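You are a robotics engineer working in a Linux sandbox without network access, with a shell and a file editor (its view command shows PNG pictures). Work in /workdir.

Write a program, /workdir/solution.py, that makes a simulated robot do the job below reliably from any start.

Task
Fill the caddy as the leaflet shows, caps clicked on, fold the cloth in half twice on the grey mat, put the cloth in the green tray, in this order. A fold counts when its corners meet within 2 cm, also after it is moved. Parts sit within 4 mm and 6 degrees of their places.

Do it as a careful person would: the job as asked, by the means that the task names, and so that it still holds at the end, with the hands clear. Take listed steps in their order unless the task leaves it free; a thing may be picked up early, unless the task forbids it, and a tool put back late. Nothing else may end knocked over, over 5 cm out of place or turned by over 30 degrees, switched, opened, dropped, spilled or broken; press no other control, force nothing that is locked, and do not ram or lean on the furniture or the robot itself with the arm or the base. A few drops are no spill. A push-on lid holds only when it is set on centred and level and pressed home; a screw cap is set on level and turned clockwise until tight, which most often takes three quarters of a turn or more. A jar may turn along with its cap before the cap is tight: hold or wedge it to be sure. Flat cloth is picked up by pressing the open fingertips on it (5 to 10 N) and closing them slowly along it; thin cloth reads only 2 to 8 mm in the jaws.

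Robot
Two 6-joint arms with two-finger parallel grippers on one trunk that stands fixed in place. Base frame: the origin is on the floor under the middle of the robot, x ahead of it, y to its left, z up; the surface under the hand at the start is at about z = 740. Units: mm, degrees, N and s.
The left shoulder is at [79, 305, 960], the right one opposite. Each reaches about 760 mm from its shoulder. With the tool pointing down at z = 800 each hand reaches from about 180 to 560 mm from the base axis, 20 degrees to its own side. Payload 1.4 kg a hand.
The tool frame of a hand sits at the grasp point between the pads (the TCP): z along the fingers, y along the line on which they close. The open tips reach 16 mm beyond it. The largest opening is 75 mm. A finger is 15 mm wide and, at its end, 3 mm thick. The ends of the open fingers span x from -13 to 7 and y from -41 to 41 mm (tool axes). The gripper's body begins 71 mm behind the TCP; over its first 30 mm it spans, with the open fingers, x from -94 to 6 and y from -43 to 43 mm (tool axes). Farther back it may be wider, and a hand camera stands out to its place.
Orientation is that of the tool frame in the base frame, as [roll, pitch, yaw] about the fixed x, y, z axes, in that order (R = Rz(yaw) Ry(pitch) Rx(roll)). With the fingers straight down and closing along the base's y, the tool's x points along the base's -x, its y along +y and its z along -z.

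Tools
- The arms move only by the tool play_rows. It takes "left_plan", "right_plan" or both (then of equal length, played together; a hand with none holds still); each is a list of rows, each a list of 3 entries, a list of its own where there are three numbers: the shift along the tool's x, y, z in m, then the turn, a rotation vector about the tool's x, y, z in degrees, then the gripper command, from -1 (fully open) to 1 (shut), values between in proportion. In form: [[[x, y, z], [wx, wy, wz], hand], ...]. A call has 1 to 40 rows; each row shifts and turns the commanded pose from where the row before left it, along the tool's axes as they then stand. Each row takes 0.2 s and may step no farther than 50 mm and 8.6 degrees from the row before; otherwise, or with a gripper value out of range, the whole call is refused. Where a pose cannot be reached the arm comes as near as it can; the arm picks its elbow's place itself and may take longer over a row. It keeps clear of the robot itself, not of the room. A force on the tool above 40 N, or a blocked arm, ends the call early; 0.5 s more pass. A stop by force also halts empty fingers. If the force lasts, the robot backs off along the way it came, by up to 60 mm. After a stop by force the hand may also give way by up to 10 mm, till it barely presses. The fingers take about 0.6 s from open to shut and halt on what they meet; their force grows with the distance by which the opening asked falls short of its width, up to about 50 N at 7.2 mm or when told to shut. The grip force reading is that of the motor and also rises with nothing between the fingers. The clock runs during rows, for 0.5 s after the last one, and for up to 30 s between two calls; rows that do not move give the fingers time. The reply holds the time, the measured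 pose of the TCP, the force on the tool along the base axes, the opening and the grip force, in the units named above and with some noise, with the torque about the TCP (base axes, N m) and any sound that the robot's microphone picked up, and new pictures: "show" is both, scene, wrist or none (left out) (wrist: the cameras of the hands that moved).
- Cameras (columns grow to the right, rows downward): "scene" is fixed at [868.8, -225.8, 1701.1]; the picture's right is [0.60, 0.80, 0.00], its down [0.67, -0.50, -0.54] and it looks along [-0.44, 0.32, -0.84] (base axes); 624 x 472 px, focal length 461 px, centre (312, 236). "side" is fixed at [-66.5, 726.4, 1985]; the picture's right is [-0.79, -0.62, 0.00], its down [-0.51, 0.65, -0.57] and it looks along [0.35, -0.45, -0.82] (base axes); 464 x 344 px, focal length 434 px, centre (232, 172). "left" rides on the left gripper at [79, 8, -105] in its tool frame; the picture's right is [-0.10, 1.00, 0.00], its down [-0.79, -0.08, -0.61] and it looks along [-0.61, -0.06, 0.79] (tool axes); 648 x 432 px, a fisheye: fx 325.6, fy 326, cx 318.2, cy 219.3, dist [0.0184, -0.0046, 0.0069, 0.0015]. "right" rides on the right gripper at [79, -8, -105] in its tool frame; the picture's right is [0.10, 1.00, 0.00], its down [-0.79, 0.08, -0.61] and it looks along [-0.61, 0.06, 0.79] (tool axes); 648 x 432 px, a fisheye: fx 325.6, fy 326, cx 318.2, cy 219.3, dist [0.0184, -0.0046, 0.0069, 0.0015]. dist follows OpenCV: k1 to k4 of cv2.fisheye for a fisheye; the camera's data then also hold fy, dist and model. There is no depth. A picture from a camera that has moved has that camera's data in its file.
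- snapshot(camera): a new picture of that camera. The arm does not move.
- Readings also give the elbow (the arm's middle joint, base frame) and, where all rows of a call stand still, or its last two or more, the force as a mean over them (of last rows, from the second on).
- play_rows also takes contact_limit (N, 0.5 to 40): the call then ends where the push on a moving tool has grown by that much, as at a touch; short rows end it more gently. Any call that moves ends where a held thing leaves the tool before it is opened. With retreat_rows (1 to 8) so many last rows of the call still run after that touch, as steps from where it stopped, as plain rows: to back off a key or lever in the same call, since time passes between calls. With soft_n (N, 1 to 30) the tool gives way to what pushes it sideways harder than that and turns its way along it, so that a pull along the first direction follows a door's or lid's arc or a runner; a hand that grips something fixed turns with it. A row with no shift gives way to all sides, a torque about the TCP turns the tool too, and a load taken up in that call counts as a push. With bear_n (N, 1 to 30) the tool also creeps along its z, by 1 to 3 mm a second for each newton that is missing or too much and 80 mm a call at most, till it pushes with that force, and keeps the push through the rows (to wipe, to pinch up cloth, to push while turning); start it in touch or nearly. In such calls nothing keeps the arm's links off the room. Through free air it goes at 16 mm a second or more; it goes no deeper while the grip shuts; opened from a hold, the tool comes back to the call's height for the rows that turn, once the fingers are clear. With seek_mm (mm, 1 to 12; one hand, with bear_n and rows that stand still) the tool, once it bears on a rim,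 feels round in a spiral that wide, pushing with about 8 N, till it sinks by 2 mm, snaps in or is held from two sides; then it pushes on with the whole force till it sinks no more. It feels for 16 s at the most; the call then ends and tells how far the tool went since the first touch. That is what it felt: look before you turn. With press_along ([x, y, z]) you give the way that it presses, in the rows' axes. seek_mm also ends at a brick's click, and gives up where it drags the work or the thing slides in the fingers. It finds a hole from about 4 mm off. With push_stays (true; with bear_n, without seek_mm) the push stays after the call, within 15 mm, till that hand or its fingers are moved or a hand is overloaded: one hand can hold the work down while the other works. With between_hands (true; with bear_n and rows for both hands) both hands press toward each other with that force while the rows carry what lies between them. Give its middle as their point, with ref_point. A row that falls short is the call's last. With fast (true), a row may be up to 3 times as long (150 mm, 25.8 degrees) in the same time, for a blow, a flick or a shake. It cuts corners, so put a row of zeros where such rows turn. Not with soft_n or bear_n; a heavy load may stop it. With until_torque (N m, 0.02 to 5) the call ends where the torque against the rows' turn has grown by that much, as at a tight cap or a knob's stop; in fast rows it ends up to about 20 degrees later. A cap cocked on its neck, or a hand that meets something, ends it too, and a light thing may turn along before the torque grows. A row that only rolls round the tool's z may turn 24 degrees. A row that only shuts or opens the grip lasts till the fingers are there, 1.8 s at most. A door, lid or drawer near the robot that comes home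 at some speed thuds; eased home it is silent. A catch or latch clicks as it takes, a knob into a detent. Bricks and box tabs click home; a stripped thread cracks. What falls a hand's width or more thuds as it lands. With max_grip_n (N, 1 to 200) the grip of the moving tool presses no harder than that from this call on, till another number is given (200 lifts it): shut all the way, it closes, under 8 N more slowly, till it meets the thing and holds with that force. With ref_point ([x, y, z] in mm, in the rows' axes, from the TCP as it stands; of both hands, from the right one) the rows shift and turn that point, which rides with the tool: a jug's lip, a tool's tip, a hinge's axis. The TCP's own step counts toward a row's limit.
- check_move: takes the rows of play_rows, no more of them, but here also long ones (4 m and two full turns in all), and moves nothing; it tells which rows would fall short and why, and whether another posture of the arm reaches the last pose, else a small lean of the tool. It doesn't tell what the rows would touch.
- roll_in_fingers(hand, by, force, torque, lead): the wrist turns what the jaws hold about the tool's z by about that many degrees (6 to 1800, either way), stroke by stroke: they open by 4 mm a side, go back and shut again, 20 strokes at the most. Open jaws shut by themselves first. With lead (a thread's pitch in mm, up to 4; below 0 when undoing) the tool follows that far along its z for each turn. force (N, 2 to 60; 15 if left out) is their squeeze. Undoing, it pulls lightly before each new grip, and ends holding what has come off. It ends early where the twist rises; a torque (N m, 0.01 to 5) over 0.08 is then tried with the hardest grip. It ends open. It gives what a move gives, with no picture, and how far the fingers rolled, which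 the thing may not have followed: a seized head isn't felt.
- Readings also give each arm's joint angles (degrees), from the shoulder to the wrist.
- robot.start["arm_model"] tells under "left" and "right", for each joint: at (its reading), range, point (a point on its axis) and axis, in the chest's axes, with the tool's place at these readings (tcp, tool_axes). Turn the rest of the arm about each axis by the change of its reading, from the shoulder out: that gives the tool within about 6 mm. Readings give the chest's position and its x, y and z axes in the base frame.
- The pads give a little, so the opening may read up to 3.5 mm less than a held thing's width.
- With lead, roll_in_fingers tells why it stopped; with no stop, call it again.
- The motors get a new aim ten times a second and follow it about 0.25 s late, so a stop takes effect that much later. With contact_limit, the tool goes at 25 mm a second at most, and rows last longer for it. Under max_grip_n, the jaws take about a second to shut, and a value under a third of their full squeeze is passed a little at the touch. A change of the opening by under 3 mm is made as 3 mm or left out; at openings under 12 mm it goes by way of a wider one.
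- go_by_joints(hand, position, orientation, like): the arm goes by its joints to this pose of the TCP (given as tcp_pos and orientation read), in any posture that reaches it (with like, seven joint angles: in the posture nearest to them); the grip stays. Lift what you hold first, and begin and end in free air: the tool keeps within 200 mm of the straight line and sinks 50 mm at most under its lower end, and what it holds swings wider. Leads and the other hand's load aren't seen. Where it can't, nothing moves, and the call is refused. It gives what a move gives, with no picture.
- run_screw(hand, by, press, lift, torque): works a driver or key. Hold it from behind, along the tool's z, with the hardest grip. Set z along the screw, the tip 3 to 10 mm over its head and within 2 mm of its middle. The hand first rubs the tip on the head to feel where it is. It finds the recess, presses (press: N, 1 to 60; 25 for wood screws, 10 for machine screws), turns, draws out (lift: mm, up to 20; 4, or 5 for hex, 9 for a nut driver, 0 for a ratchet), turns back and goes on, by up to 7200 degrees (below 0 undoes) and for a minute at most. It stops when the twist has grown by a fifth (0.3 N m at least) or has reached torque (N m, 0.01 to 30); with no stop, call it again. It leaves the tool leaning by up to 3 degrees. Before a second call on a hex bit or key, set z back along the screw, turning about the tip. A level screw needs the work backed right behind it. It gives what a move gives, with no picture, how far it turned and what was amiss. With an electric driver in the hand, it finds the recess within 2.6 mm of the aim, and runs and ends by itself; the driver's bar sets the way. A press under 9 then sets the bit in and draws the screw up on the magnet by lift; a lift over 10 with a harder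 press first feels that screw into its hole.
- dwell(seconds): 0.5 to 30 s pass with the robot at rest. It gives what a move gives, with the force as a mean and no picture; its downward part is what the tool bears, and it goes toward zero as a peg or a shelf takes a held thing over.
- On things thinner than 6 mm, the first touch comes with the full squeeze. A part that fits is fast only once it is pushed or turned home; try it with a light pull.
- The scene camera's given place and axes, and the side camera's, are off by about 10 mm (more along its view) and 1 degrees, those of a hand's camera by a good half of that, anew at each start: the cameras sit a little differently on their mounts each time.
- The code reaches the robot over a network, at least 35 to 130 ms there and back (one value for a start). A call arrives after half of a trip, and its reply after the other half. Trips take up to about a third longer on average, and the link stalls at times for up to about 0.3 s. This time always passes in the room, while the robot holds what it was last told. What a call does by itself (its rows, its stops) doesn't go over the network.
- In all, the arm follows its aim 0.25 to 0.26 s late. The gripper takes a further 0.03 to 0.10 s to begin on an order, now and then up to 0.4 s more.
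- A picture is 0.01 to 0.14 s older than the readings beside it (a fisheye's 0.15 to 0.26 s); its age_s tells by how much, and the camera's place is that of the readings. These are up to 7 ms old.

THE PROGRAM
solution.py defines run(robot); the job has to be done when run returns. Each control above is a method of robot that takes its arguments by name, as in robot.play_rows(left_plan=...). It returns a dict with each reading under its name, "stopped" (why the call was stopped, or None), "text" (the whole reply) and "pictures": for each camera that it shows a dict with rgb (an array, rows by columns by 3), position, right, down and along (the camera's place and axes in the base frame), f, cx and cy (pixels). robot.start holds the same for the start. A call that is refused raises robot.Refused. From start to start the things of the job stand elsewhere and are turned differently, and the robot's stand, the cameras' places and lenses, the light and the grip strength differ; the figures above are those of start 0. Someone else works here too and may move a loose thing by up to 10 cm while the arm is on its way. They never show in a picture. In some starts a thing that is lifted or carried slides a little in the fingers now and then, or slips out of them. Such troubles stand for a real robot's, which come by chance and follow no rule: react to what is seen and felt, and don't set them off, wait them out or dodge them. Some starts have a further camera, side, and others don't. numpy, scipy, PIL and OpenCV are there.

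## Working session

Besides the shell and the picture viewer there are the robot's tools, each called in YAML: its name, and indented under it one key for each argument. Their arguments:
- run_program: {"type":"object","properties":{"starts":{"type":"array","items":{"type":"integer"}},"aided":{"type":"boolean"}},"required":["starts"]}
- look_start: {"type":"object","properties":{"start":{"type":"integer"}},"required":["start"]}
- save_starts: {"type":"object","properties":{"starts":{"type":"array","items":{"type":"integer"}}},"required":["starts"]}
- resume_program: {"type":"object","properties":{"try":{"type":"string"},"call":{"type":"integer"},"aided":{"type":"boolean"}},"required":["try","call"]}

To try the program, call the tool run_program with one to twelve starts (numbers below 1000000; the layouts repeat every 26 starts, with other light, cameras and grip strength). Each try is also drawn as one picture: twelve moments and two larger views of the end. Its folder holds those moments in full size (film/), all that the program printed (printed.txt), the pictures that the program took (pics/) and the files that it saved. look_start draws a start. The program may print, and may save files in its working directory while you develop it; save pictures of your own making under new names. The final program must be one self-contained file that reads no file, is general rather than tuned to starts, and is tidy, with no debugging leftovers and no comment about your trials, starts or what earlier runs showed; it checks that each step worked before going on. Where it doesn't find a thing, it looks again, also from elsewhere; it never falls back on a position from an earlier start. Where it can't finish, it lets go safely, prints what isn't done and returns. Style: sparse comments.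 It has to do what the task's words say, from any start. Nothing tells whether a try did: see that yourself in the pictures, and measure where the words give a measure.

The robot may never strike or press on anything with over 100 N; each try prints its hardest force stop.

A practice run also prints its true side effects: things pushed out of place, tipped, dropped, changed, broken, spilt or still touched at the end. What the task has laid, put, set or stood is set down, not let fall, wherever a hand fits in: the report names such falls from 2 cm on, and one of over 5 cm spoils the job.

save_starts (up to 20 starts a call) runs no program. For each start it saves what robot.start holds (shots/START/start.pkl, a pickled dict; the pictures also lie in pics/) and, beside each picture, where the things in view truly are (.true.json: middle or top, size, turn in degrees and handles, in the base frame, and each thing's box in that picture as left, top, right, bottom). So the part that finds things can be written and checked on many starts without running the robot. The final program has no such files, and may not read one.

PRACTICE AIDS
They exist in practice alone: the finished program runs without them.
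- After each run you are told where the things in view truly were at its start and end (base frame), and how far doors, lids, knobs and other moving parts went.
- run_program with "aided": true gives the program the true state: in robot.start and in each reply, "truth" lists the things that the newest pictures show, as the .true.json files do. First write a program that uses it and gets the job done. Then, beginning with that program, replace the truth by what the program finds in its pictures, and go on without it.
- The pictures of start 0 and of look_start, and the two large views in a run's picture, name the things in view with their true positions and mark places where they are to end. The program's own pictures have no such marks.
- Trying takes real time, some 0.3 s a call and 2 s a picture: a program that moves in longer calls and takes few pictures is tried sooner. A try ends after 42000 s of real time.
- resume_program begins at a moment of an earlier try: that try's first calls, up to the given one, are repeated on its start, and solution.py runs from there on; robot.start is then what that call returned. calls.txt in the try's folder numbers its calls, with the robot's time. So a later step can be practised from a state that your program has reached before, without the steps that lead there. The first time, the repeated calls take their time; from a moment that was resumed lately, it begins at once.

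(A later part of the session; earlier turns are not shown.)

```bash
cd /workdir && cat dev/cl.py dev/cm.py dev/cl4.py dev/cl9.py dev/cl10.py dev/cl11.py; cat layouts.py; python3 layouts.py
```

```text
def fingertip(R):
    return np.array([.75 - 6.25 * np.clip(R[2, 0] / .1, -1, 1), 0, 16])
def touching(spot, R):
    return Pose(spot - R @ fingertip(R), R)
def tipped(R, way, lean):
    return turn(-lean * np.cross(UP, way)) @ R
def level(p, z=MAT): return np.r_[p[:2], z]
class Lab(Survey):
    def shot(self, tag, cams=('scene',)):
        for c in cams:
            r = self.robot.snapshot(camera=c); cv2.imwrite('s_%03d_%s.png' % (self.robot.n, tag), r['pictures'][c]['rgb'][..., ::-1])
        self.tell(tag)
    def tell(self, tag):
        C = self.corners(); t = self.robot.truth['cloth']
        log(tag, ' '.join('%.0f,%.0f,%.0f' % (*c[:2], c[2] - MAT) for c in C), 'top %.0f' % (t.get('top_z') - MAT), t.get('lies_open'), 'd', ' '.join('%.0f' % norm(C[i] - C[j]) for i, j in ((0, 3), (1, 2), (0, 1), (3, 2))))
    def setup(self):
        if not self.things: self.furnish()
        self.robot.snapshot(camera='scene'); T = self.robot.truth; m = T['grey mat']['top']
        self.W = self.mat * flat(m[0], m[1], MAT).inv()
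    def corners(self):
        return self.W.carry(np.array(self.robot.truth['cloth']['own_corners']))
    def peek(self, tag, arms=None):
        arms = arms or self.arms
        r = self.play({a: [a.order] for a in arms}, show='wrist')
        for a in arms: cv2.imwrite('v_%03d_%s_%s.png' % (self.robot.n, tag, a.side[0]), r['pictures'][a.side]['rgb'][..., ::-1])
        self.tell(tag); return [View(a, r['pictures'][a.side]['rgb']) for a in arms]
    def ground(self, p):
        return MAT if np.abs(self.mat.inv().carry(p[None])[0, :2]).max() < MAT_HALF + 2 else TABLE
    def scoop(self, arm, edge, way, R, h=20, out=12, force=10, rows=10, bias=1., anchor=1.):
        w = h + out; mid = edge + way * (h - out) / 2
        zi, zo = self.ground(edge + way * h) + bias, self.ground(edge - way * out)
        R = tipped(R, way, np.degrees((zi - zo) / w)); tip = fingertip(R); spot = level(mid, (zi + zo) / 2)
        self.travel(arm, arm.joints(touching(spot + 30 * UP, R))); self.grip([arm], w)
        self.glide(arm, touching(spot + 7 * UP, R)); self.settle(arm, spot + 5 * UP, tip, 1.2)
        self.nudge(arm, -6 * UP, tip, free=False)
        self.play({arm: np.linspace(arm.order, self.bearing_on(arm, -force * UP, tip), 4)[1:]}); p0 = (arm.tool() * Pose(tip)).p
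        for k in range(5):
            try:
                dq = np.r_[np.linalg.solve(arm.levers(tip)[:, :3], way * anchor * arm.opening / 2), 0, 0, 0]; n = max(int(rows * arm.opening / w), 1); t = np.r_[np.arange(1, n + 1) / n, 1, 1]
                o = arm.order if k == 0 else self.bearing_on(arm, -force * UP, tip); g0 = jaw(arm.opening)
                self.play({arm: o + np.outer(t, dq)}, g0 + t * (1 - g0)); break
            except Halted as e: log('halt', arm.opening)
        self.play({arm: np.linspace(arm.order, arm.q, 4)[1:]}); arm.lead[:] = 0
        log(arm.side, 'pinch z %.1f' % p0[2], 'slid %.1f' % (((arm.tool() * Pose(tip)).p - p0) @ way), 'opening', arm.opening)
        return arm.opening > 1.
    def carry(self, goals, step=15):
        n = int(max(max(norm(g.p - a.tool().p) / step, norm(turn_of(a.tool().R.T @ g.R)) / 4) for a, g in goals.items())) + 1
        paths = {a: a.joints(a.tool().toward(g, np.arange(1, n + 1) / n)) for a, g in goals.items()}
        if min(slack(p).min() for p in paths.values()) < 0: log('SLACK', [slack(p).min() for p in paths.values()])
        try: self.follow(paths)
        except Halted as e: log('halt', e); self.follow({a: p[-1:] for a, p in paths.items()})
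    def reach(self, arm, spot, R, way, leans=range(0, 70, 3), room=3):
        for lean in leans:
            T = touching(spot, tipped(R, way, lean))
            if slack(arm.joints(T)) > room: return T
        raise Stuck('no reach')
    def rel(self, tag, way, idx):
        C = self.corners()
        for a, i in idx.items():
            d = C[i] - (a.tool() * Pose(fingertip(a.tool().R))).p; log('  ', tag, a.side, 'corner-tip', np.array([d @ way, d @ np.cross(UP, way), d[2]]), a.opening)
    def follow(self, paths, free=True):
        for k in range(4):
            try: return super().follow(paths, free)
            except Halted as e:
                if 'held thing' not in str(e): raise
                log('lost'); paths = {a: p[norm(p - a.q).argmin():] for a, p in paths.items()}; n = min(map(len, paths.values())); paths = {a: p[-n:] for a, p in paths.items()}
def variant(V):
    f = '/workdir/tmp/variant'; k = int(open(f).read()); open(f, 'w').write(str(k + 1)); log('VARIANT', k); return V[k % len(V)]
class Lab2(Lab):
    def fingers(self, arm, way):
        T = arm.tool(); f = T.carry(fingertip(T.R) + np.array([[0, 1, 0], [0, -1, 0]]) * arm.opening / 2); return f[np.argsort(f @ way)]
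    def scoop(self, arm, edge, way, R, h=55, out=12, force=8, side=3., lean=4., stages=3, rows=3):
        w = h + out; R = tipped(R, way, lean); tip = fingertip(R); spot = level(edge + way * (h - out) / 2, self.ground(edge - way * out) + w / 2 * np.radians(lean))
        self.travel(arm, arm.joints(touching(spot + 45 * UP, R))); self.grip([arm], w)
        self.glide(arm, touching(spot + 11 * UP, R)); self.settle(arm, spot + 9 * UP, tip, 1.2)
        self.nudge(arm, -9 * UP, tip, free=False)
        self.play({arm: np.linspace(arm.order, self.bearing_on(arm, -force * UP, tip), 4)[1:]})
        tr = []
        for s in range(stages + 1):
            f = self.fingers(arm, way); tr.append('%.0f/%.1f %.0f/%.1f' % ((f[0] - edge) @ way, f[0, 2], (f[1] - edge) @ way, f[1, 2]))
            if s == stages: break
            target = w * (1 - (s + 1) / stages); d = max(arm.opening - target, 0)
            dq = np.r_[np.linalg.solve(arm.levers(tip)[:, :3], way * d / 4), 0, 0, 0]
            try: self.play({arm: [self.bearing_on(arm, -force * UP + side * way, tip) + dq]})
            except Halted as e: log('   halt A', str(e)[:40], arm.opening)
            try: self.play({arm: [arm.order] * rows}, np.linspace(arm.grip, jaw(target), rows + 1)[1:])
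            except Halted as e: log('   halt B', str(e)[:40], arm.opening)
        self.play({arm: np.linspace(arm.order, arm.q, 4)[1:]}); arm.lead[:] = 0
        log('  ', arm.side, tr, 'opening', arm.opening)
        return arm.opening > 1.
    def release(self, arms, way, width=40, comb=45, rise=15):
        T = {a: a.tool() for a in arms}
        t = np.arange(1, 6) / 5
        self.play({a: a.orders(a.joints(T[a].toward(T[a].shifted(way * width / 2), t))) for a in arms}, 1 + t * (jaw(width) - 1))
        self.peek('open', arms)
        self.carry({a: T[a].shifted(way * (width / 2 + comb) + rise * UP) for a in arms}, 10); self.peek('comb', arms)
        self.carry({a: a.tool().shifted(45 * UP) for a in arms})
    def reach(self, arm, spot, R, way, room=4):
        lean, pitch = np.mgrid[-30:66:3, -30:60:3].reshape(2, -1)
        Rs = turn(-lean[:, None] * np.cross(UP, way)) @ turn(pitch[:, None] * way) @ R
        tips = np.stack([.75 - 6.25 * np.clip(Rs[:, 2, 0] / .1, -1, 1), 0 * lean, 16 + 0 * lean], -1)
        T = Pose(spot - (Rs @ tips[..., None])[..., 0], Rs); q = arm.joints(T); ok = np.nonzero(slack(q) > room)[0]
        low = carry_balls(T[ok], hand_balls(arm.side, 40)); ok = ok[(low[..., 2] - low[..., 3]).min(-1) > min(spot[2] - 14, MAT + 12)]
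        if not len(ok): raise Stuck('no reach')
        k = ok[np.argmin((lean ** 2 + .3 * pitch ** 2)[ok])]; self.tilt = lean[k], pitch[k]
        return T[k]
    def tip(self, a): T = a.tool(); return (T * Pose(fingertip(T.R))).p
    def release(self, arms, way, R, width=40, comb=45, rise=15, lead=1.):
        p = {a: self.tip(a) for a in arms}; t = np.arange(1, 6) / 5
        self.play({a: a.orders(a.joints(a.tool().toward(self.reach(a, p[a] + way * width / 2 * lead, R[a], way), t))) for a in arms}, 1 + t * (jaw(width) - 1))
        self.peek('open', arms)
        self.carry({a: self.reach(a, p[a] + way * (width / 2 * lead + comb) + rise * UP, R[a], way) for a in arms}, 10); self.tell('comb'); log('tilt', self.tilt)
        self.carry({a: self.reach(a, self.tip(a) + 45 * UP, R[a], way) for a in arms})
    def touch(self, arm, spot, R, force, width=0):
        tip = fingertip(R)
        self.travel(arm, arm.joints(touching(spot + 40 * UP, R))); self.grip([arm], width)
        self.glide(arm, touching(spot + 12 * UP, R)); self.settle(arm, spot + 10 * UP, tip, 1.2)
        self.nudge(arm, -10 * UP, tip, free=False)
        self.play({arm: np.linspace(arm.order, self.bearing_on(arm, -force * UP, tip), 4)[1:]}); return tip
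    def spread(self, arm, spot, way, R, force=5, side=2., width=72, stages=3):
        tip = self.touch(arm, spot, R, force, 6); tr = []
        for s in range(stages + 1):
            f = self.fingers(arm, way); tr.append('%.0f/%.1f %.0f/%.1f' % ((f[0] - spot) @ way, f[0, 2], (f[1] - spot) @ way, f[1, 2]))
            if s == stages: break
            target = width * (s + 1) / stages; t = np.arange(5) / 4
            dq = np.r_[np.linalg.solve(arm.levers(tip)[:, :3], way * (target - arm.opening) / 2), 0, 0, 0]
            self.play({arm: self.bearing_on(arm, -force * UP + side * way, tip) + np.outer(t, dq)}, arm.grip + t * (jaw(target) - arm.grip))
        self.play({arm: np.linspace(arm.order, arm.q, 4)[1:]}); arm.lead[:] = 0; log('  spread', tr)
        self.carry({arm: self.reach(arm, self.tip(arm) + 45 * UP, R, way)})
    def gaze(self, arm, spot, az, down, dist, tag):
        ray = np.cos(np.radians(down)) * heading(az) - np.sin(np.radians(down)) * UP; best = None
        for roll in range(-180, 180, 15):
            x = unit(np.cross(ray, UP)); cam = Pose(spot - dist * ray, np.c_[x, np.cross(ray, x), ray] @ rot(2, roll) @ rot(0, -14))
            q = arm.joints(cam * arm.mount.inv())
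            if slack(q) > 4:
                g = gap(self.obstacles(arm) + self.other(arm).solids(), arm.balls(q, 75), 60)
                if g > 25 and (best is None or abs(roll) < best[0]): best = abs(roll), q
        if best is None: log('no gaze', tag); return
        self.travel(arm, best[1]); self.grip([arm], 75); v = self.look(arm); cv2.imwrite('g_%03d_%s.png' % (self.robot.n, tag), v.rgb[..., ::-1])
        self.gazes = getattr(self, 'gazes', []) + [(tag, v, self.corners())]; return v
def run(robot):
    robot = Rec(robot); b = restore(Lab, robot)
    try:
        P = variant([dict(h=20, cv=10, short=14, F=10)])
        b.setup(); NL, NR, FR, FL = [level(c) for c in b.corners()]; b.tell('start')
        u = unit(FL + FR - NL - NR); v = np.cross(UP, u); L = 306
        R = {b.left: aim(bearing(u) - 90, 8), b.right: aim(bearing(u) + 90, 8)}; sg = {b.left: 1, b.right: -1}; src = {b.left: NL, b.right: NR}
        for a in b.arms:
            for k in range(3):
                c = level(b.corners()[int(a is b.right)])
                if b.scoop(a, c - sg[a] * v * P['cv'], u, R[a], P['h'] + 6 * k, 12, P['F']): break
                b.glide(a, a.tool().shifted(25 * UP)); b.peek('miss', [a])
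        b.carry({a: a.tool().shifted(40 * UP + 20 * u) for a in b.arms}); b.peek('lift'); b.rel('lift', u, {b.left: 0, b.right: 1})
        u0 = b.mat.R[:, 0]; v0 = b.mat.R[:, 1]; far = b.on_mat(-20, 0); R = {b.left: aim(bearing(u0) - 90, 8), b.right: aim(bearing(u0) + 90, 8)}
        half = norm(b.left.tool().p - b.right.tool().p) / 2 - 4
        hold = far - 200 * u0 + 185 * UP
        for k in range(3):
            b.carry({a: b.reach(a, hold + sg[a] * v0 * half, R[a], u0) for a in b.arms}); b.peek('drag')
            NL, NR, FR, FL = [level(c) for c in b.corners()]; ex = ((FL + FR) / 2 - far) @ u0
            if ex < 15: break
            hold = hold - ex * u0
        b.shot('dragged'); v = unit(FL - FR); u = np.cross(v, UP); dst = {b.left: FL - v * P['cv'], b.right: FR + v * P['cv']}
        R = {b.left: aim(bearing(u) - 90, 8), b.right: aim(bearing(u) + 90, 8)}
        for back, up in ((150, 130), (80, 62), (P['short'], 7)):
            G = {a: b.reach(a, dst[a] - back * u + up * UP, R[a], u) for a in b.arms}; b.carry(G)
        log('lean', [np.degrees(np.arcsin(g.R[:, 2] @ u)) for g in G.values()]); b.peek('laid'); b.rel('laid', u, {b.left: 0, b.right: 1})
        b.grip(b.arms, 30); b.peek('open')
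        b.carry({a: a.tool().shifted(50 * UP) for a in b.arms}); b.peek('up')
        b.park(b.left); b.park(b.right); b.shot('end'); checkpoint(b, 'fold1')
    except Exception: print(traceback.format_exc()[-600:])
def run(robot):
    robot = Rec(robot); b = restore(Lab2, robot)
    try:
        P = {**dict(cv=14, h=55, comb=40, rise=8, width=40, pitch=0, cross=0), **variant(eval(open('/workdir/tmp/variants').read()))}; h = P['h']
        b.setup(); C = b.corners(); a = b.left if P['cross'] else b.right; src, dst = [1, 2], [0, 3]
        A = level(C[src].mean(0)); B = level(C[dst].mean(0)); u = unit(B - A); v = -np.cross(UP, u)
        A = A + u * min((C[src] - A) @ u); R = aim(bearing(v), P['pitch'])
        b.scoop(a, A - v * P['cv'], u, R, h); end = B - v * P['cv'] - h * u
        for k, (du, dv, up, yaw, lean) in enumerate(P['path']):
            R = tipped(aim(bearing(v) + yaw, P['pitch']), heading(bearing(u) + yaw), lean)
            b.carry({a: b.reach(a, end + du * u + dv * v + up * UP, R, u)})
            if k in P['shots']: b.shot('k%d' % k); log('tip', b.tip(a))
        b.release([a], u, {a: R}, P['width'], P['comb'], P['rise'], P.get('lead', 1)); b.peek('up', [a])
        b.park(a); b.shot('end'); checkpoint(b, 'fold2')
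    except Exception: print(traceback.format_exc()[-300:])
def run(robot):
    robot = Rec(robot); b = restore(Lab2, robot)
    try:
        P = {**dict(h=45, out=12, force=5, side=1, up=70, back=130), **variant(eval(open('/workdir/tmp/variants').read()))}
        b.setup(); a = b.right; b.tell('start')
        V = b.tour(b.left, b.corners().mean(0) - [70, 70, 0], 2, 60); b.park(b.left); x, y, _ = b.mat.p
        O = cloth_outline(V, Map(x - 260, x + 260, y - 260, y + 260, 2), MAT + 8); Q = corners_of(O); log('quad', Q.round().tolist())
        Q = Q[np.argsort(Q[:, 1])]; F = level(Q[:2].mean(0)); v = unit(level(Q[0] - Q[1], 0)); v *= np.sign(v[0]); u = np.cross(UP, v)
        R = aim(bearing(v), 0); b.scoop(a, F, u, R, P['h'], P['out'], P['force'], P['side'], 4.); p = b.tip(a); b.peek('grip', [a])
        tv = b.tray.pose.R[:, np.abs(b.tray.pose.R[0, :2]).argmax()]; tv = tv * np.sign(tv[0]); tu = np.cross(UP, tv); c = level(b.tray.pose.p, 744) - 8 * tv; R2 = aim(bearing(tv), 0)
        end = c - 50 * tu
        for k, (spot, Rk) in enumerate(((p + 30 * UP - 5 * u, R), (p + P['up'] * UP - 60 * u, R), (end + P['back'] * tu + (P['up'] + 10) * UP, R2), (end + 50 * tu + 60 * UP, R2), (end + 14 * UP, R2))):
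            b.carry({a: b.reach(a, spot, Rk, tu)})
            if k in (1, 2, 4): b.shot('k%d' % k); log(b.tilt, b.tip(a), a.opening)
        b.grip([a], 40); b.tell('open'); b.carry({a: b.reach(a, b.tip(a) + 60 * UP, R2, tu)}); b.peek('up', [a]); b.park(a); b.shot('end')
    except Exception: print(traceback.format_exc()[-300:])
def run(robot):
    robot = Rec(robot); b = restore(Lab2, robot)
    try:
        b.setup(); b.tell('start'); B = level(b.corners()[[0, 3]].mean(0)); u = heading(90); v = heading(0)
        for phase in 'ab':
            for az, down in ((-90, 50), (0, 55), (-45, 50), (-90, 80)): b.gaze(b.left, B - 15 * u - 15 * v, az, down, 170, '%s_%d_%d' % (phase, az, down))
            if phase == 'a':
                R = aim(0, 0); b.spread(b.left, B - 85 * u - 18 * v + 4 * UP, u, R); b.tell('ironed')
        b.park(b.left); b.shot('end'); dump(b.gazes, 'gazes.pkl')
    except Exception: print(traceback.format_exc()[-300:])
from camlib import *
for s in range(26):
    T=truth(s)
    def f(n):
        t=T.get(n)
        if t is None: return '-'
        m=t.get('centre') or t.get('top_centre') or [v for v in t.values() if isinstance(v,list) and len(v)==3][0]
        return '%d,%d'%(m[0],m[1])+(',%d'%t['yaw'] if 'yaw' in t and n not in ('board spray bottle','grey mat','tray') else '')
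    print(s,' | '.join(f(n) for n in ['grey mat','marker caddy','board eraser','board spray bottle','black marker cap','blue marker cap','red marker cap','green marker cap','cloth','tray']))
print(T['grey mat'],T['tray'])
0 484,45 | 598,318,62 | 590,507,161 | 312,299 | 473,379,96 | 448,322,25 | 458,271,-10 | 359,366,-173 | 445,37 | 589,-276
1 584,-255 | 689,77,-174 | 657,225,-103 | 375,-120 | 454,25,161 | 392,-14,-91 | 631,-65,-139 | 362,231,118 | 613,-254 | 654,-588
2 484,-5 | 621,293,115 | 516,470,110 | 448,219 | 411,278,159 | 315,304,10 | 389,217,65 | 287,60,-91 | 471,-35 | 602,-321
3 484,-5 | 557,248,-171 | 669,444,115 | 512,400 | 531,483,92 | 363,272,-70 | 464,522,-166 | 273,469,80 | 473,-29 | 680,-327
4 484,45 | 601,348,131 | 580,525,60 | 388,284 | 320,331,-85 | 431,357,-128 | 476,251,85 | 487,554,136 | 511,55 | 662,-274
5 434,-105 | 531,163,-99 | 517,336,-20 | 419,202 | 343,101,99 | 231,158,-84 | 426,338,-93 | 353,176,-27 | 416,-91 | 625,-400
6 434,-5 | 545,317,88 | 494,482,7 | 415,212 | 208,421,-66 | 341,232,-174 | 415,297,-3 | 333,305,-129 | 410,6 | 505,-336
7 484,-55 | 600,240,-34 | 492,425,103 | 419,254 | 304,213,-160 | 267,444,-97 | 596,382,16 | 416,181,-50 | 500,-75 | 533,-362
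8 484,45 | 509,365,-87 | 637,502,-116 | 415,343 | 613,318,94 | 420,271,-88 | 431,579,-26 | 342,284,-119 | 509,49 | 582,-289
9 484,-5 | 582,322,65 | 562,470,-5 | 333,272 | 276,460,119 | 436,239,45 | 266,327,-142 | 263,205,-49 | 459,-14 | 659,-333
10 484,-5 | 579,254,-179 | 529,449,-17 | 423,208 | 666,360,-51 | 280,279,-36 | 370,283,-145 | 334,205,-9 | 518,-1 | 676,-319
11 484,-5 | 539,300,-90 | 629,298,-92 | 408,210 | 654,428,-149 | 272,336,53 | 321,265,180 | 325,205,-41 | 458,2 | 663,-322
12 534,95 | 571,362,-6 | 563,501,-7 | 325,233 | 327,352,163 | 429,307,-158 | 325,452,-124 | 723,469,-174 | 534,95 | 695,-223
13 484,45 | 539,350,-90 | 590,506,178 | 324,269 | 297,352,-135 | 408,255,131 | 680,458,-103 | 641,355,-53 | 471,13 | 588,-255
14 484,-55 | 522,297,-86 | 652,215,-85 | 535,440 | 367,246,-37 | 290,194,41 | 377,160,153 | 428,218,-153 | 520,-78 | 715,-398
15 484,-55 | 584,212,44 | 639,396,-171 | 513,364 | 440,250,77 | 390,174,-156 | 291,245,103 | 272,350,65 | 450,-87 | 641,-386
16 434,-105 | 461,209,-90 | 592,278,123 | 276,198 | 455,365,0 | 239,141,23 | 629,163,-41 | 311,132,-89 | 464,-108 | 643,-401
17 484,-55 | 545,237,-96 | 605,419,142 | 338,228 | 270,293,165 | 417,198,142 | 645,216,117 | 354,155,98 | 521,-68 | 549,-382
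18 584,-5 | 691,256,2 | 718,420,51 | 516,222 | 392,222,-145 | 440,222,-79 | 358,466,-42 | 533,302,-52 | 584,-5 | 759,-339
19 484,-5 | 594,340,20 | 714,474,-168 | 455,248 | 329,261,-118 | 257,318,-71 | 521,462,68 | 276,413,-89 | 507,-25 | 647,-322
20 434,-55 | 478,255,-85 | 468,405,8 | 364,215 | 289,151,169 | 383,150,16 | 564,329,-90 | 579,263,-129 | 396,-65 | 592,-380
21 484,-55 | 605,261,-141 | 635,418,-29 | 365,224 | 474,282,130 | 299,168,-164 | 459,169,7 | 377,165,116 | 524,-80 | 708,-372
22 534,-105 | 589,200,-90 | 595,369,-155 | 480,180 | 350,95,29 | 322,309,0 | 674,239,13 | 475,123,-176 | 582,-85 | 609,-443
23 484,-105 | 540,184,-91 | 633,368,-149 | 518,320 | 306,106,169 | 408,153,133 | 688,108,177 | 425,99,-174 | 439,-120 | 595,-416
24 434,-105 | 494,211,-103 | 544,371,-23 | 612,156 | 314,115,28 | 235,128,-21 | 294,151,-113 | 276,432,-65 | 481,-129 | 644,-424
25 484,-55 | 531,236,-93 | 633,394,-176 | 641,237 | 423,211,-44 | 662,304,117 | 472,390,93 | 269,402,58 | 486,-24 | 612,-365
{'name': 'grey mat', 'top': [484.0, -55.0, 742.0], 'size': [380.0, 380.0], 'yaw': -90.0} {'name': 'tray', 'top': [612.0, -365.0, 744.0], 'size': [197.0, 197.0], 'yaw': -86.0}
```

View /workdir/start0/pics/000_scene.png

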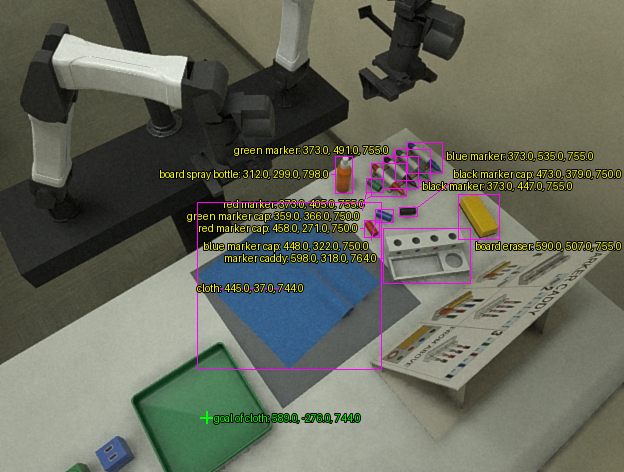

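```bash
cd /workdir && tail -12 runs/046_start3/text.txt | cut -c1-420; tail -30 runs/046_start3/out.txt | cut -c1-200; ls runs/046_start3; grep -h "held thing" runs/0*/text.txt | cut -c1-500 | head -3
```

```text
233 play_rows {'left_plan': 1} 451.1 None []
234 play_rows {'left_plan': 4} 452.4 None []
235 play_rows {'left_plan': 5} 454.0 None []
236 play_rows {'left_plan': 1, 'show': 'wrist'} 454.8 None []
237 play_rows {'left_plan': 1, 'max_grip_n': 200} 456.0 None []
238 play_rows {'left_plan': 4} 457.4 None []
239 play_rows {'left_plan': 4} 458.8 None []
240 play_rows {'left_plan': 4} 460.2 None []
241 play_rows {'left_plan': 4} 461.6 None ['heard: snap']
242 play_rows {'left_plan': 4} 462.9 None []
243 play_rows {'left_plan': 4} 464.3 None []
244 play_rows {'left_plan': 4} 466.2 stopped in row 4 (left hand): the arm was blocked; the commanded pose is now the measured one ['stops so far: 1', 'stopped in row 4 (left hand): the arm was blocked; the commanded pose is now the measured one']
restored /workdir/runs/044_start3/ck_213_two_416.9.pkl -8.0680619846699
black cap 214
    refit black cap 1.00 moved [ 1.6  0.4 -0.9] err [ 1.6  1.6 -0.7] tilt 90
   cap end 0.03 ring 0.25 side 0.22
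   take left tilt 16 q5 -15 q6 -61 cost 16 True
    refit black cap 1.00 moved [-0.8  0.3  0.7] err [0.9 1.9 0. ] tilt 90
   gripped 19.3 of 20.0 miss [ 0.1 -1.2 -2.6]
   put left tilt 78 q5 -56 q6 18 cost 4
   hold 0.97 [ 0.8  0.2 -0.3] [ 0.1 -0.6 -0.2] 19.3
    refit black marker 0.88 moved [-0.9 -0.6  1.7] err [-0.7  1.   0.1] tilt 0
   hold 1.00 [-0.2 -0.   0.4] [0.1 0.  0.1] 19.3
    refit black marker 0.91 moved [-0.   1.   0.2] err [-0.7  2.   0.3] tilt 0
   miss [ 0.   1.4 -4.9] skew 0.4
   hold 0.97 [ 0.1  0.  -0.1] [ 0.1 -0.2 -0.1] 19.3
    refit black marker 0.84 moved [0.4 0.5 0.7] err [-0.3  2.5  1.1] tilt 0
   miss [0.4 0.1 1.8] skew 0.6
   entered [ 0.9 -0.3 20. ]
   seated [ 1.5 -1.1 -0.5]
   press 4 [ 0.7 -0.  -3.3] tilt 0.4 [-3.9 -0.8  5.7] 18.8 []
   press 8 [ 0.9  0.9 -4.6] tilt 0.7 [-0.4  0.1  9. ] 18.8 []
   press 12 [ 0.  -0.3 -6.5] tilt 0.9 [-0.3  0.7 10.7] 18.8 []
   press 16 [-0.6  0.8 -8.9] tilt 1.2 [-0.1  0.  17.4] 18.8 ['heard: snap']
   press 20 [ -2.5   1.  -12. ] tilt 2.0 [-0.9 -1.3 19.4] 18.8 []
   press 24 [ -4.1   0.7 -18.3] tilt 3.1 [-1.  -0.9 21.9] 18.8 []
c_216_end.jpg
c_218_pre.jpg
c_225_base.jpg
c_227_put.jpg
c_232_put.jpg
c_236_seated.jpg
calls.txt
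film
film.png
log.pkl
out.txt
pics
printed.txt
s_214_start.png
solution.py
text.txt
125 play_rows {'left_plan': 10, 'right_plan': 10, 'show': 'wrist'} 241.5 stopped in row 3 (left hand): the held thing left the tool; the commanded pose is now the measured one ['stopped in row 3 (left hand): the held thing left the tool; the commanded pose is now the measured one']
90 play_rows {'left_plan': 10, 'right_plan': 10, 'show': 'wrist'} 180.5 stopped in row 3 (right hand): the held thing left the tool; the commanded pose is now the measured one ['stopped in row 3 (right hand): the held thing left the tool; the commanded pose is now the measured one']
91 play_rows {'left_plan': 7, 'right_plan': 7, 'show': 'wrist'} 182.8 stopped in row 4 (right hand): the held thing left the tool; the commanded pose is now the measured one ['stopped in row 4 (right hand): the held thing left the tool; the commanded pose is now the measured one']
```

```bash
cd /workdir && cat src/e_calib.py; cat mock.py; cat show.py
```

```text
def match_features(views):
    """Points seen in three or more views: for each sighting its view, pixel, point and blur."""
    sift = cv2.SIFT_create(1500, contrastThreshold=.015, enable_precise_upscale=True)
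    spots, sizes, looks = [], [], []
    for view in views:
        keys, look = sift.detectAndCompute(cv2.cvtColor(view.rgb, cv2.COLOR_RGB2GRAY), cv2.erode(view.clear, np.ones((9, 9))))
        spots.append(np.array([k.pt for k in keys]))
        sizes.append([k.size for k in keys])
        looks.append(np.sqrt(look / look.sum(1, keepdims=True)))
    rays = [view.lens.rays(uv) for view, uv in zip(views, spots)]
    first = np.cumsum([0] + [len(uv) for uv in spots])
    links = []
    for i, j in combinations(range(len(views)), 2):
        normals = unit(np.cross(views[i].pose.p - views[j].pose.p, rays[i] @ views[i].pose.R.T))
        likeness = (looks[i] @ looks[j].T) * (np.abs(normals @ views[j].pose.R @ rays[j].T) < .1)
        a, b = np.arange(len(likeness)), likeness.argmax(1)
        best, mutual = likeness[a, b], likeness.argmax(0)[b] == a
        likeness[a, b] = 0
        good = mutual & (1 - best < .55 * (1 - likeness.max(1)))
        a, b = a[good], b[good]
        if len(a) >= 15:
            _, agree = cv2.findEssentialMat(rays[i][a, :2] / rays[i][a, 2:], rays[j][b, :2] / rays[j][b, 2:], np.eye(3), cv2.RANSAC, .99, .003)
            if agree is not None and agree.sum() >= 12:
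                links.append(np.c_[a + first[i], b + first[j]][agree.ravel() > 0])
    if not links:
        raise Stuck('the pictures have nothing in common')
    links = np.concatenate(links)
    _, point = sparse.csgraph.connected_components(sparse.coo_matrix((np.ones(len(links)), links.T), shape=(first[-1],) * 2), False)
    keep = np.bincount(point)[point] >= 3
    shot = np.repeat(np.arange(len(views)), np.diff(first))
    return shot[keep], np.concatenate(spots)[keep], np.unique(point[keep], return_inverse=True)[1], .25 + .04 * np.concatenate(sizes)[keep]


def block_rows(blocks, columns, width):
    n, height, k = blocks.shape
    rows = np.repeat(np.arange(n * height), k)
    return sparse.csr_matrix((blocks.ravel(), (rows, np.repeat(columns, height, 0).ravel())), shape=(n * height, width))


def find_mat(views):
    grid = Map(120, 950, -650, 500, 6)
    size = lambda x, y: np.maximum(np.abs(x), np.abs(y)) - MAT_HALF
    pattern = lambda x, y: share(np.abs(size(x, y) - 9) < 9) - share(np.abs(size(x, y) + 9) < 9) - share(size(x, y) < 0)
    found = []
    for z in MAT + np.arange(-36, 37, 9):
        white = consensus(np.clip((grid.layers(views, z).min(-1) - .72) * 8, -1, 1), least=2)
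        found.append((*grid.peaks(*grid.search([(white, 300, pattern)], np.arange(-45, 45, 1.5)), 1, 1)[0], z))
    score, x, y, yaw, z = max(found)
    if score < 1.5:
        raise Stuck('the grey mat was not found')
    return flat(x, y, z, yaw)


class Calibration:
    """Bundle adjustment of an arm's joint offsets, camera and stand, from features and the edges of the mat."""

    def __init__(self, arm, views):
        self.arm, self.views, self.given = arm, views, arm.lens.K.copy()
        self.shot, self.uv, self.point, self.blur = match_features(views)
        self.angles = np.array([view.q for view in views])
        self.spread = np.r_[.01, [2.] * 5, [5.] * 3, [.5] * 3, [.5] * 4, [30.] * 3, [3.] * 3, [.05] * self.angles.size]
        self.x = np.zeros(len(self.spread))
        self.stand = Pose()
        self.gather = sparse.csr_matrix((np.ones(len(self.point)), (self.point, np.arange(len(self.point)))))
        eyes = self.cameras(self.x)[self.shot]
        ray = (eyes.R @ arm.lens.rays(self.uv)[..., None])[..., 0]
        across = np.eye(3) - ray[:, :, None] * ray[:, None, :]
        self.points = np.linalg.solve(self.total(across) + 1e-6 * np.eye(3), self.total(across @ eyes.p[..., None]))[..., 0]

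    def total(self, values):
        return (self.gather @ values.reshape(len(self.point), -1)).reshape((-1,) + values.shape[1:])

    def cameras(self, x):
        arm, foot = self.arm, SHOULDER[self.arm.side]
        arm.offsets, arm.lens.K = x[:6].copy(), self.given + x[12:16]
        arm.mount = Pose(MOUNT[arm.side][0] + x[6:9], turn(x[9:12]) @ MOUNT[arm.side][1])
        arm.base = self.stand * Pose(foot + x[16:19], turn(x[19:22])) * Pose(-foot)
        return arm.tool(self.angles + x[22:].reshape(-1, 6)) * arm.mount

    def slopes(self, eyes, shot, points):
        """Pixels of points, their slopes by the point and by the cameras, and the columns of the latter."""
        lens, eyes = self.arm.lens, eyes[shot]
        reach = points - eyes.p
        local = (reach[:, None] @ eyes.R)[:, 0]
        seen = lens.pixels(local)
        by_point = np.stack([(lens.pixels(local + 1e-3 * e) - seen) / 1e-3 for e in np.eye(3)], -1) @ eyes.inv().R
        by_lens = [((seen - lens.K[2:]) / lens.K[:2])[:, None] * np.eye(2), np.ones((len(seen), 1, 1)) * np.eye(2)]
        columns = np.c_[6 * shot[:, None] + np.arange(6), np.tile(self.angles.size + np.arange(4), (len(seen), 1))]
        return seen, by_point, np.concatenate([-by_point, np.cross(by_point, reach[:, None])] + by_lens, -1), columns

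    def mat_terms(self, eyes, mat, reach):
        found = []
        for shot, view in enumerate(self.views):
            outline = placed(rim(rectangle(-MAT_HALF, MAT_HALF, -MAT_HALF, MAT_HALF, 0), 8), mat)
            outline[np.sum((view.pose.p - outline[:, 0]) * outline[:, 2], 1) > 0, 0, 2] = TABLE
            uv, normal, strength = view.edges(outline, reach)
            inner, outer = (sample(view.colour, uv + k * normal) for k in (-3.5, 3.5))
            good = (strength > .05) & (np.ptp(inner, axis=1) < .25 * inner.max(1)) & (outer.min(1) > .55) & (inner.min(1) > .2)
            found.append((np.full(good.sum(), shot), outline[good, 0], uv[good], normal[good]))
        shot, points, uv, normal = map(np.concatenate, zip(*found))
        seen, _, by_eye, columns = self.slopes(eyes, shot, points)
        miss = np.sum((seen - uv) * normal, 1)
        weight = 1 / (1 + (miss / (.4 * reach)) ** 2) / .7
        self.mat_miss = miss
        return block_rows(weight[:, None, None] * (normal[:, None] @ by_eye), columns, self.angles.size + 4), weight * miss

    def step(self, leeway, mat=None, reach=2):
        moved = [self.cameras(self.x + 1e-4 * e) for e in np.eye(len(self.x))]
        eyes = self.cameras(self.x)
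        motion = np.array([np.c_[m.p - eyes.p, np.radians(turn_of(m.R @ eyes.inv().R))].ravel() for m in moved]).T / 1e-4
        motion = np.r_[motion, np.eye(len(self.x))[12:16]]
        seen, by_point, by_eye, columns = self.slopes(eyes, self.shot, self.points[self.point])
        self.miss = norm(seen - self.uv)
        weight = (1 / (1 + (self.miss / (leeway * self.blur)) ** 2) / self.blur)[:, None, None]
        A = block_rows(weight * by_eye, columns, len(motion))
        B = block_rows(weight * by_point, 3 * self.point[:, None] + np.arange(3), self.points.size)
        error = ((seen - self.uv) * weight[:, 0]).ravel()
        self.loose = np.linalg.inv(self.total(weight ** 2 * np.swapaxes(by_point, 1, 2) @ by_point) + 1e-4 * np.eye(3))
        V, W = sparse.bsr_matrix((self.loose, np.arange(len(self.points)), np.arange(len(self.points) + 1))), A.T @ B
        H, pull = A.T @ A - W @ V @ W.T, A.T @ error - W @ (V @ (B.T @ error))
        if mat:
            C, miss = self.mat_terms(eyes, mat, reach)
            H, pull = H + C.T @ C, pull + C.T @ miss
        self.H = motion.T @ H.toarray() @ motion + np.diag(self.spread ** -2)
        change = -np.linalg.solve(self.H, motion.T @ pull + self.x / self.spread ** 2)
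        self.x += change
        self.points -= (V @ (B.T @ error + W.T @ (motion @ change))).reshape(-1, 3)
        self.cameras(self.x)
        for view, q in zip(self.views, self.angles + self.x[22:].reshape(-1, 6)):
            view.q = q
            view.update()

    def solve(self, mat=None):
        """Calibrates the arm. The mat, where another arm has found it, ties both to one frame."""
        whites = np.array([view.white() for view in self.views])
        self.arm.lens.cast = np.median(whites / whites.mean(1, keepdims=True), 0).astype(np.float32)
        for leeway in (40, 20, 10, 6, 4, 3):
            self.step(leeway)
        own = find_mat(self.views)
        mat = mat or Pose([*own.p[:2], MAT], own.R)
        self.stand = mat * flat(0, 0, 0, 90 * round(bearing((mat.inv() * own).R[:, 0]) / 90)) * own.inv()
        self.points = self.stand.carry(self.points)
        self.step(3)
        for reach in (14, 10, 6, 4, 3, 2, 2):
            self.step(max(reach, 2), mat, reach)
        if np.median(self.miss) > 1 or np.sum(np.abs(self.mat_miss) < 1) < 20 * len(self.views):
            raise Stuck('the pictures do not fit together')
        return mat

    def undo(self):
        self.stand = Pose()
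        self.cameras(0 * self.x)

    def landmarks(self):
        return self.points[(np.trace(self.loose, axis1=1, axis2=2) < 4) & (self.total(1. * (self.miss < 1)) >= 3)]
# mock.py RUN CALL : smoke-tests solution.py on a kinematic stand-in (pictures are stale)
import sys,os,pickle,json,shutil,importlib.util,numpy as np,camlib
from off import load,start_of,inverse,slack,pose_of,turn,Rotation,SHOULDER
run,call=sys.argv[1],int(sys.argv[2]);s=int(run.split('start')[1])
st0=camlib.start(s);last=[r for n,name,kw,r in load(f'runs/{run}/log.pkl') if n<=call and 'left_tcp_pos' in r][-1];T=list(camlib.truth(s).values())
class Mock:
    class Refused(Exception):pass
    def __init__(m): m.s=dict(last);m.s['pictures']=st0['pictures'];m.start=dict(m.s);m.n=0
    def snapshot(m,camera): return dict(pictures=st0['pictures'],truth=T,text='')
    def check_move(m,**k): return dict(text='every row is in reach',stopped=None)
    def play_rows(m,left_plan=None,right_plan=None,**k):
        for side,plan in(('left',left_plan),('right',right_plan)):
            if plan is None: continue
            assert 1<=len(plan)<=40;p,R=pose_of(m.s,side)
            for d,w,g in plan:
                assert np.linalg.norm(d)<=.05 and np.linalg.norm(w)<=8.6 and abs(g)<=1,(d,w,g)
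                p=p+R@d*1000;R=R@turn(w)
            q=inverse(side,p,R);z=-1 if side=='left' else 1
            m.s.update({side+'_tcp_pos':p.tolist(),side+'_orientation':Rotation.from_matrix(R).as_euler('xyz',degrees=True).tolist(),side+'_grip_width':max(2,(1-g)*37.5),side+'_joint angles':[z*q[0],q[1],0,q[2],q[3],90-z*q[4],z*q[5]]})
        m.s['clock']+=1;return dict(m.s,stopped=None,text='',truth=T)
v=open('tmp/variant').read();os.makedirs('tmp/mock',exist_ok=True);os.chdir('tmp/mock')
import runpy;runpy.run_path('/workdir/solution.py')['run'](Mock());open('/workdir/tmp/variant','w').write(v);print(open('out.txt').read()[-int(sys.argv[3]) if len(sys.argv)>3 else -300:])
import sys,glob,cv2
from mont import mont
# show.py out cols scale crop(x0,y0,x1,y1|-) patterns...
cols,scale,crop=int(sys.argv[1]),float(sys.argv[2]),sys.argv[3]
F=sum([sorted(glob.glob(p)) for p in sys.argv[4:]],[]);ims=[cv2.imread(f) for f in F]
if crop!='-': x0,y0,x1,y1=map(int,crop.split(','));ims=[i[y0:y1,x0:x1].copy() for i in ims]
mont(ims,cols,'tmp/a.png',scale,[f.split('/')[-1][:-4] for f in F])
```

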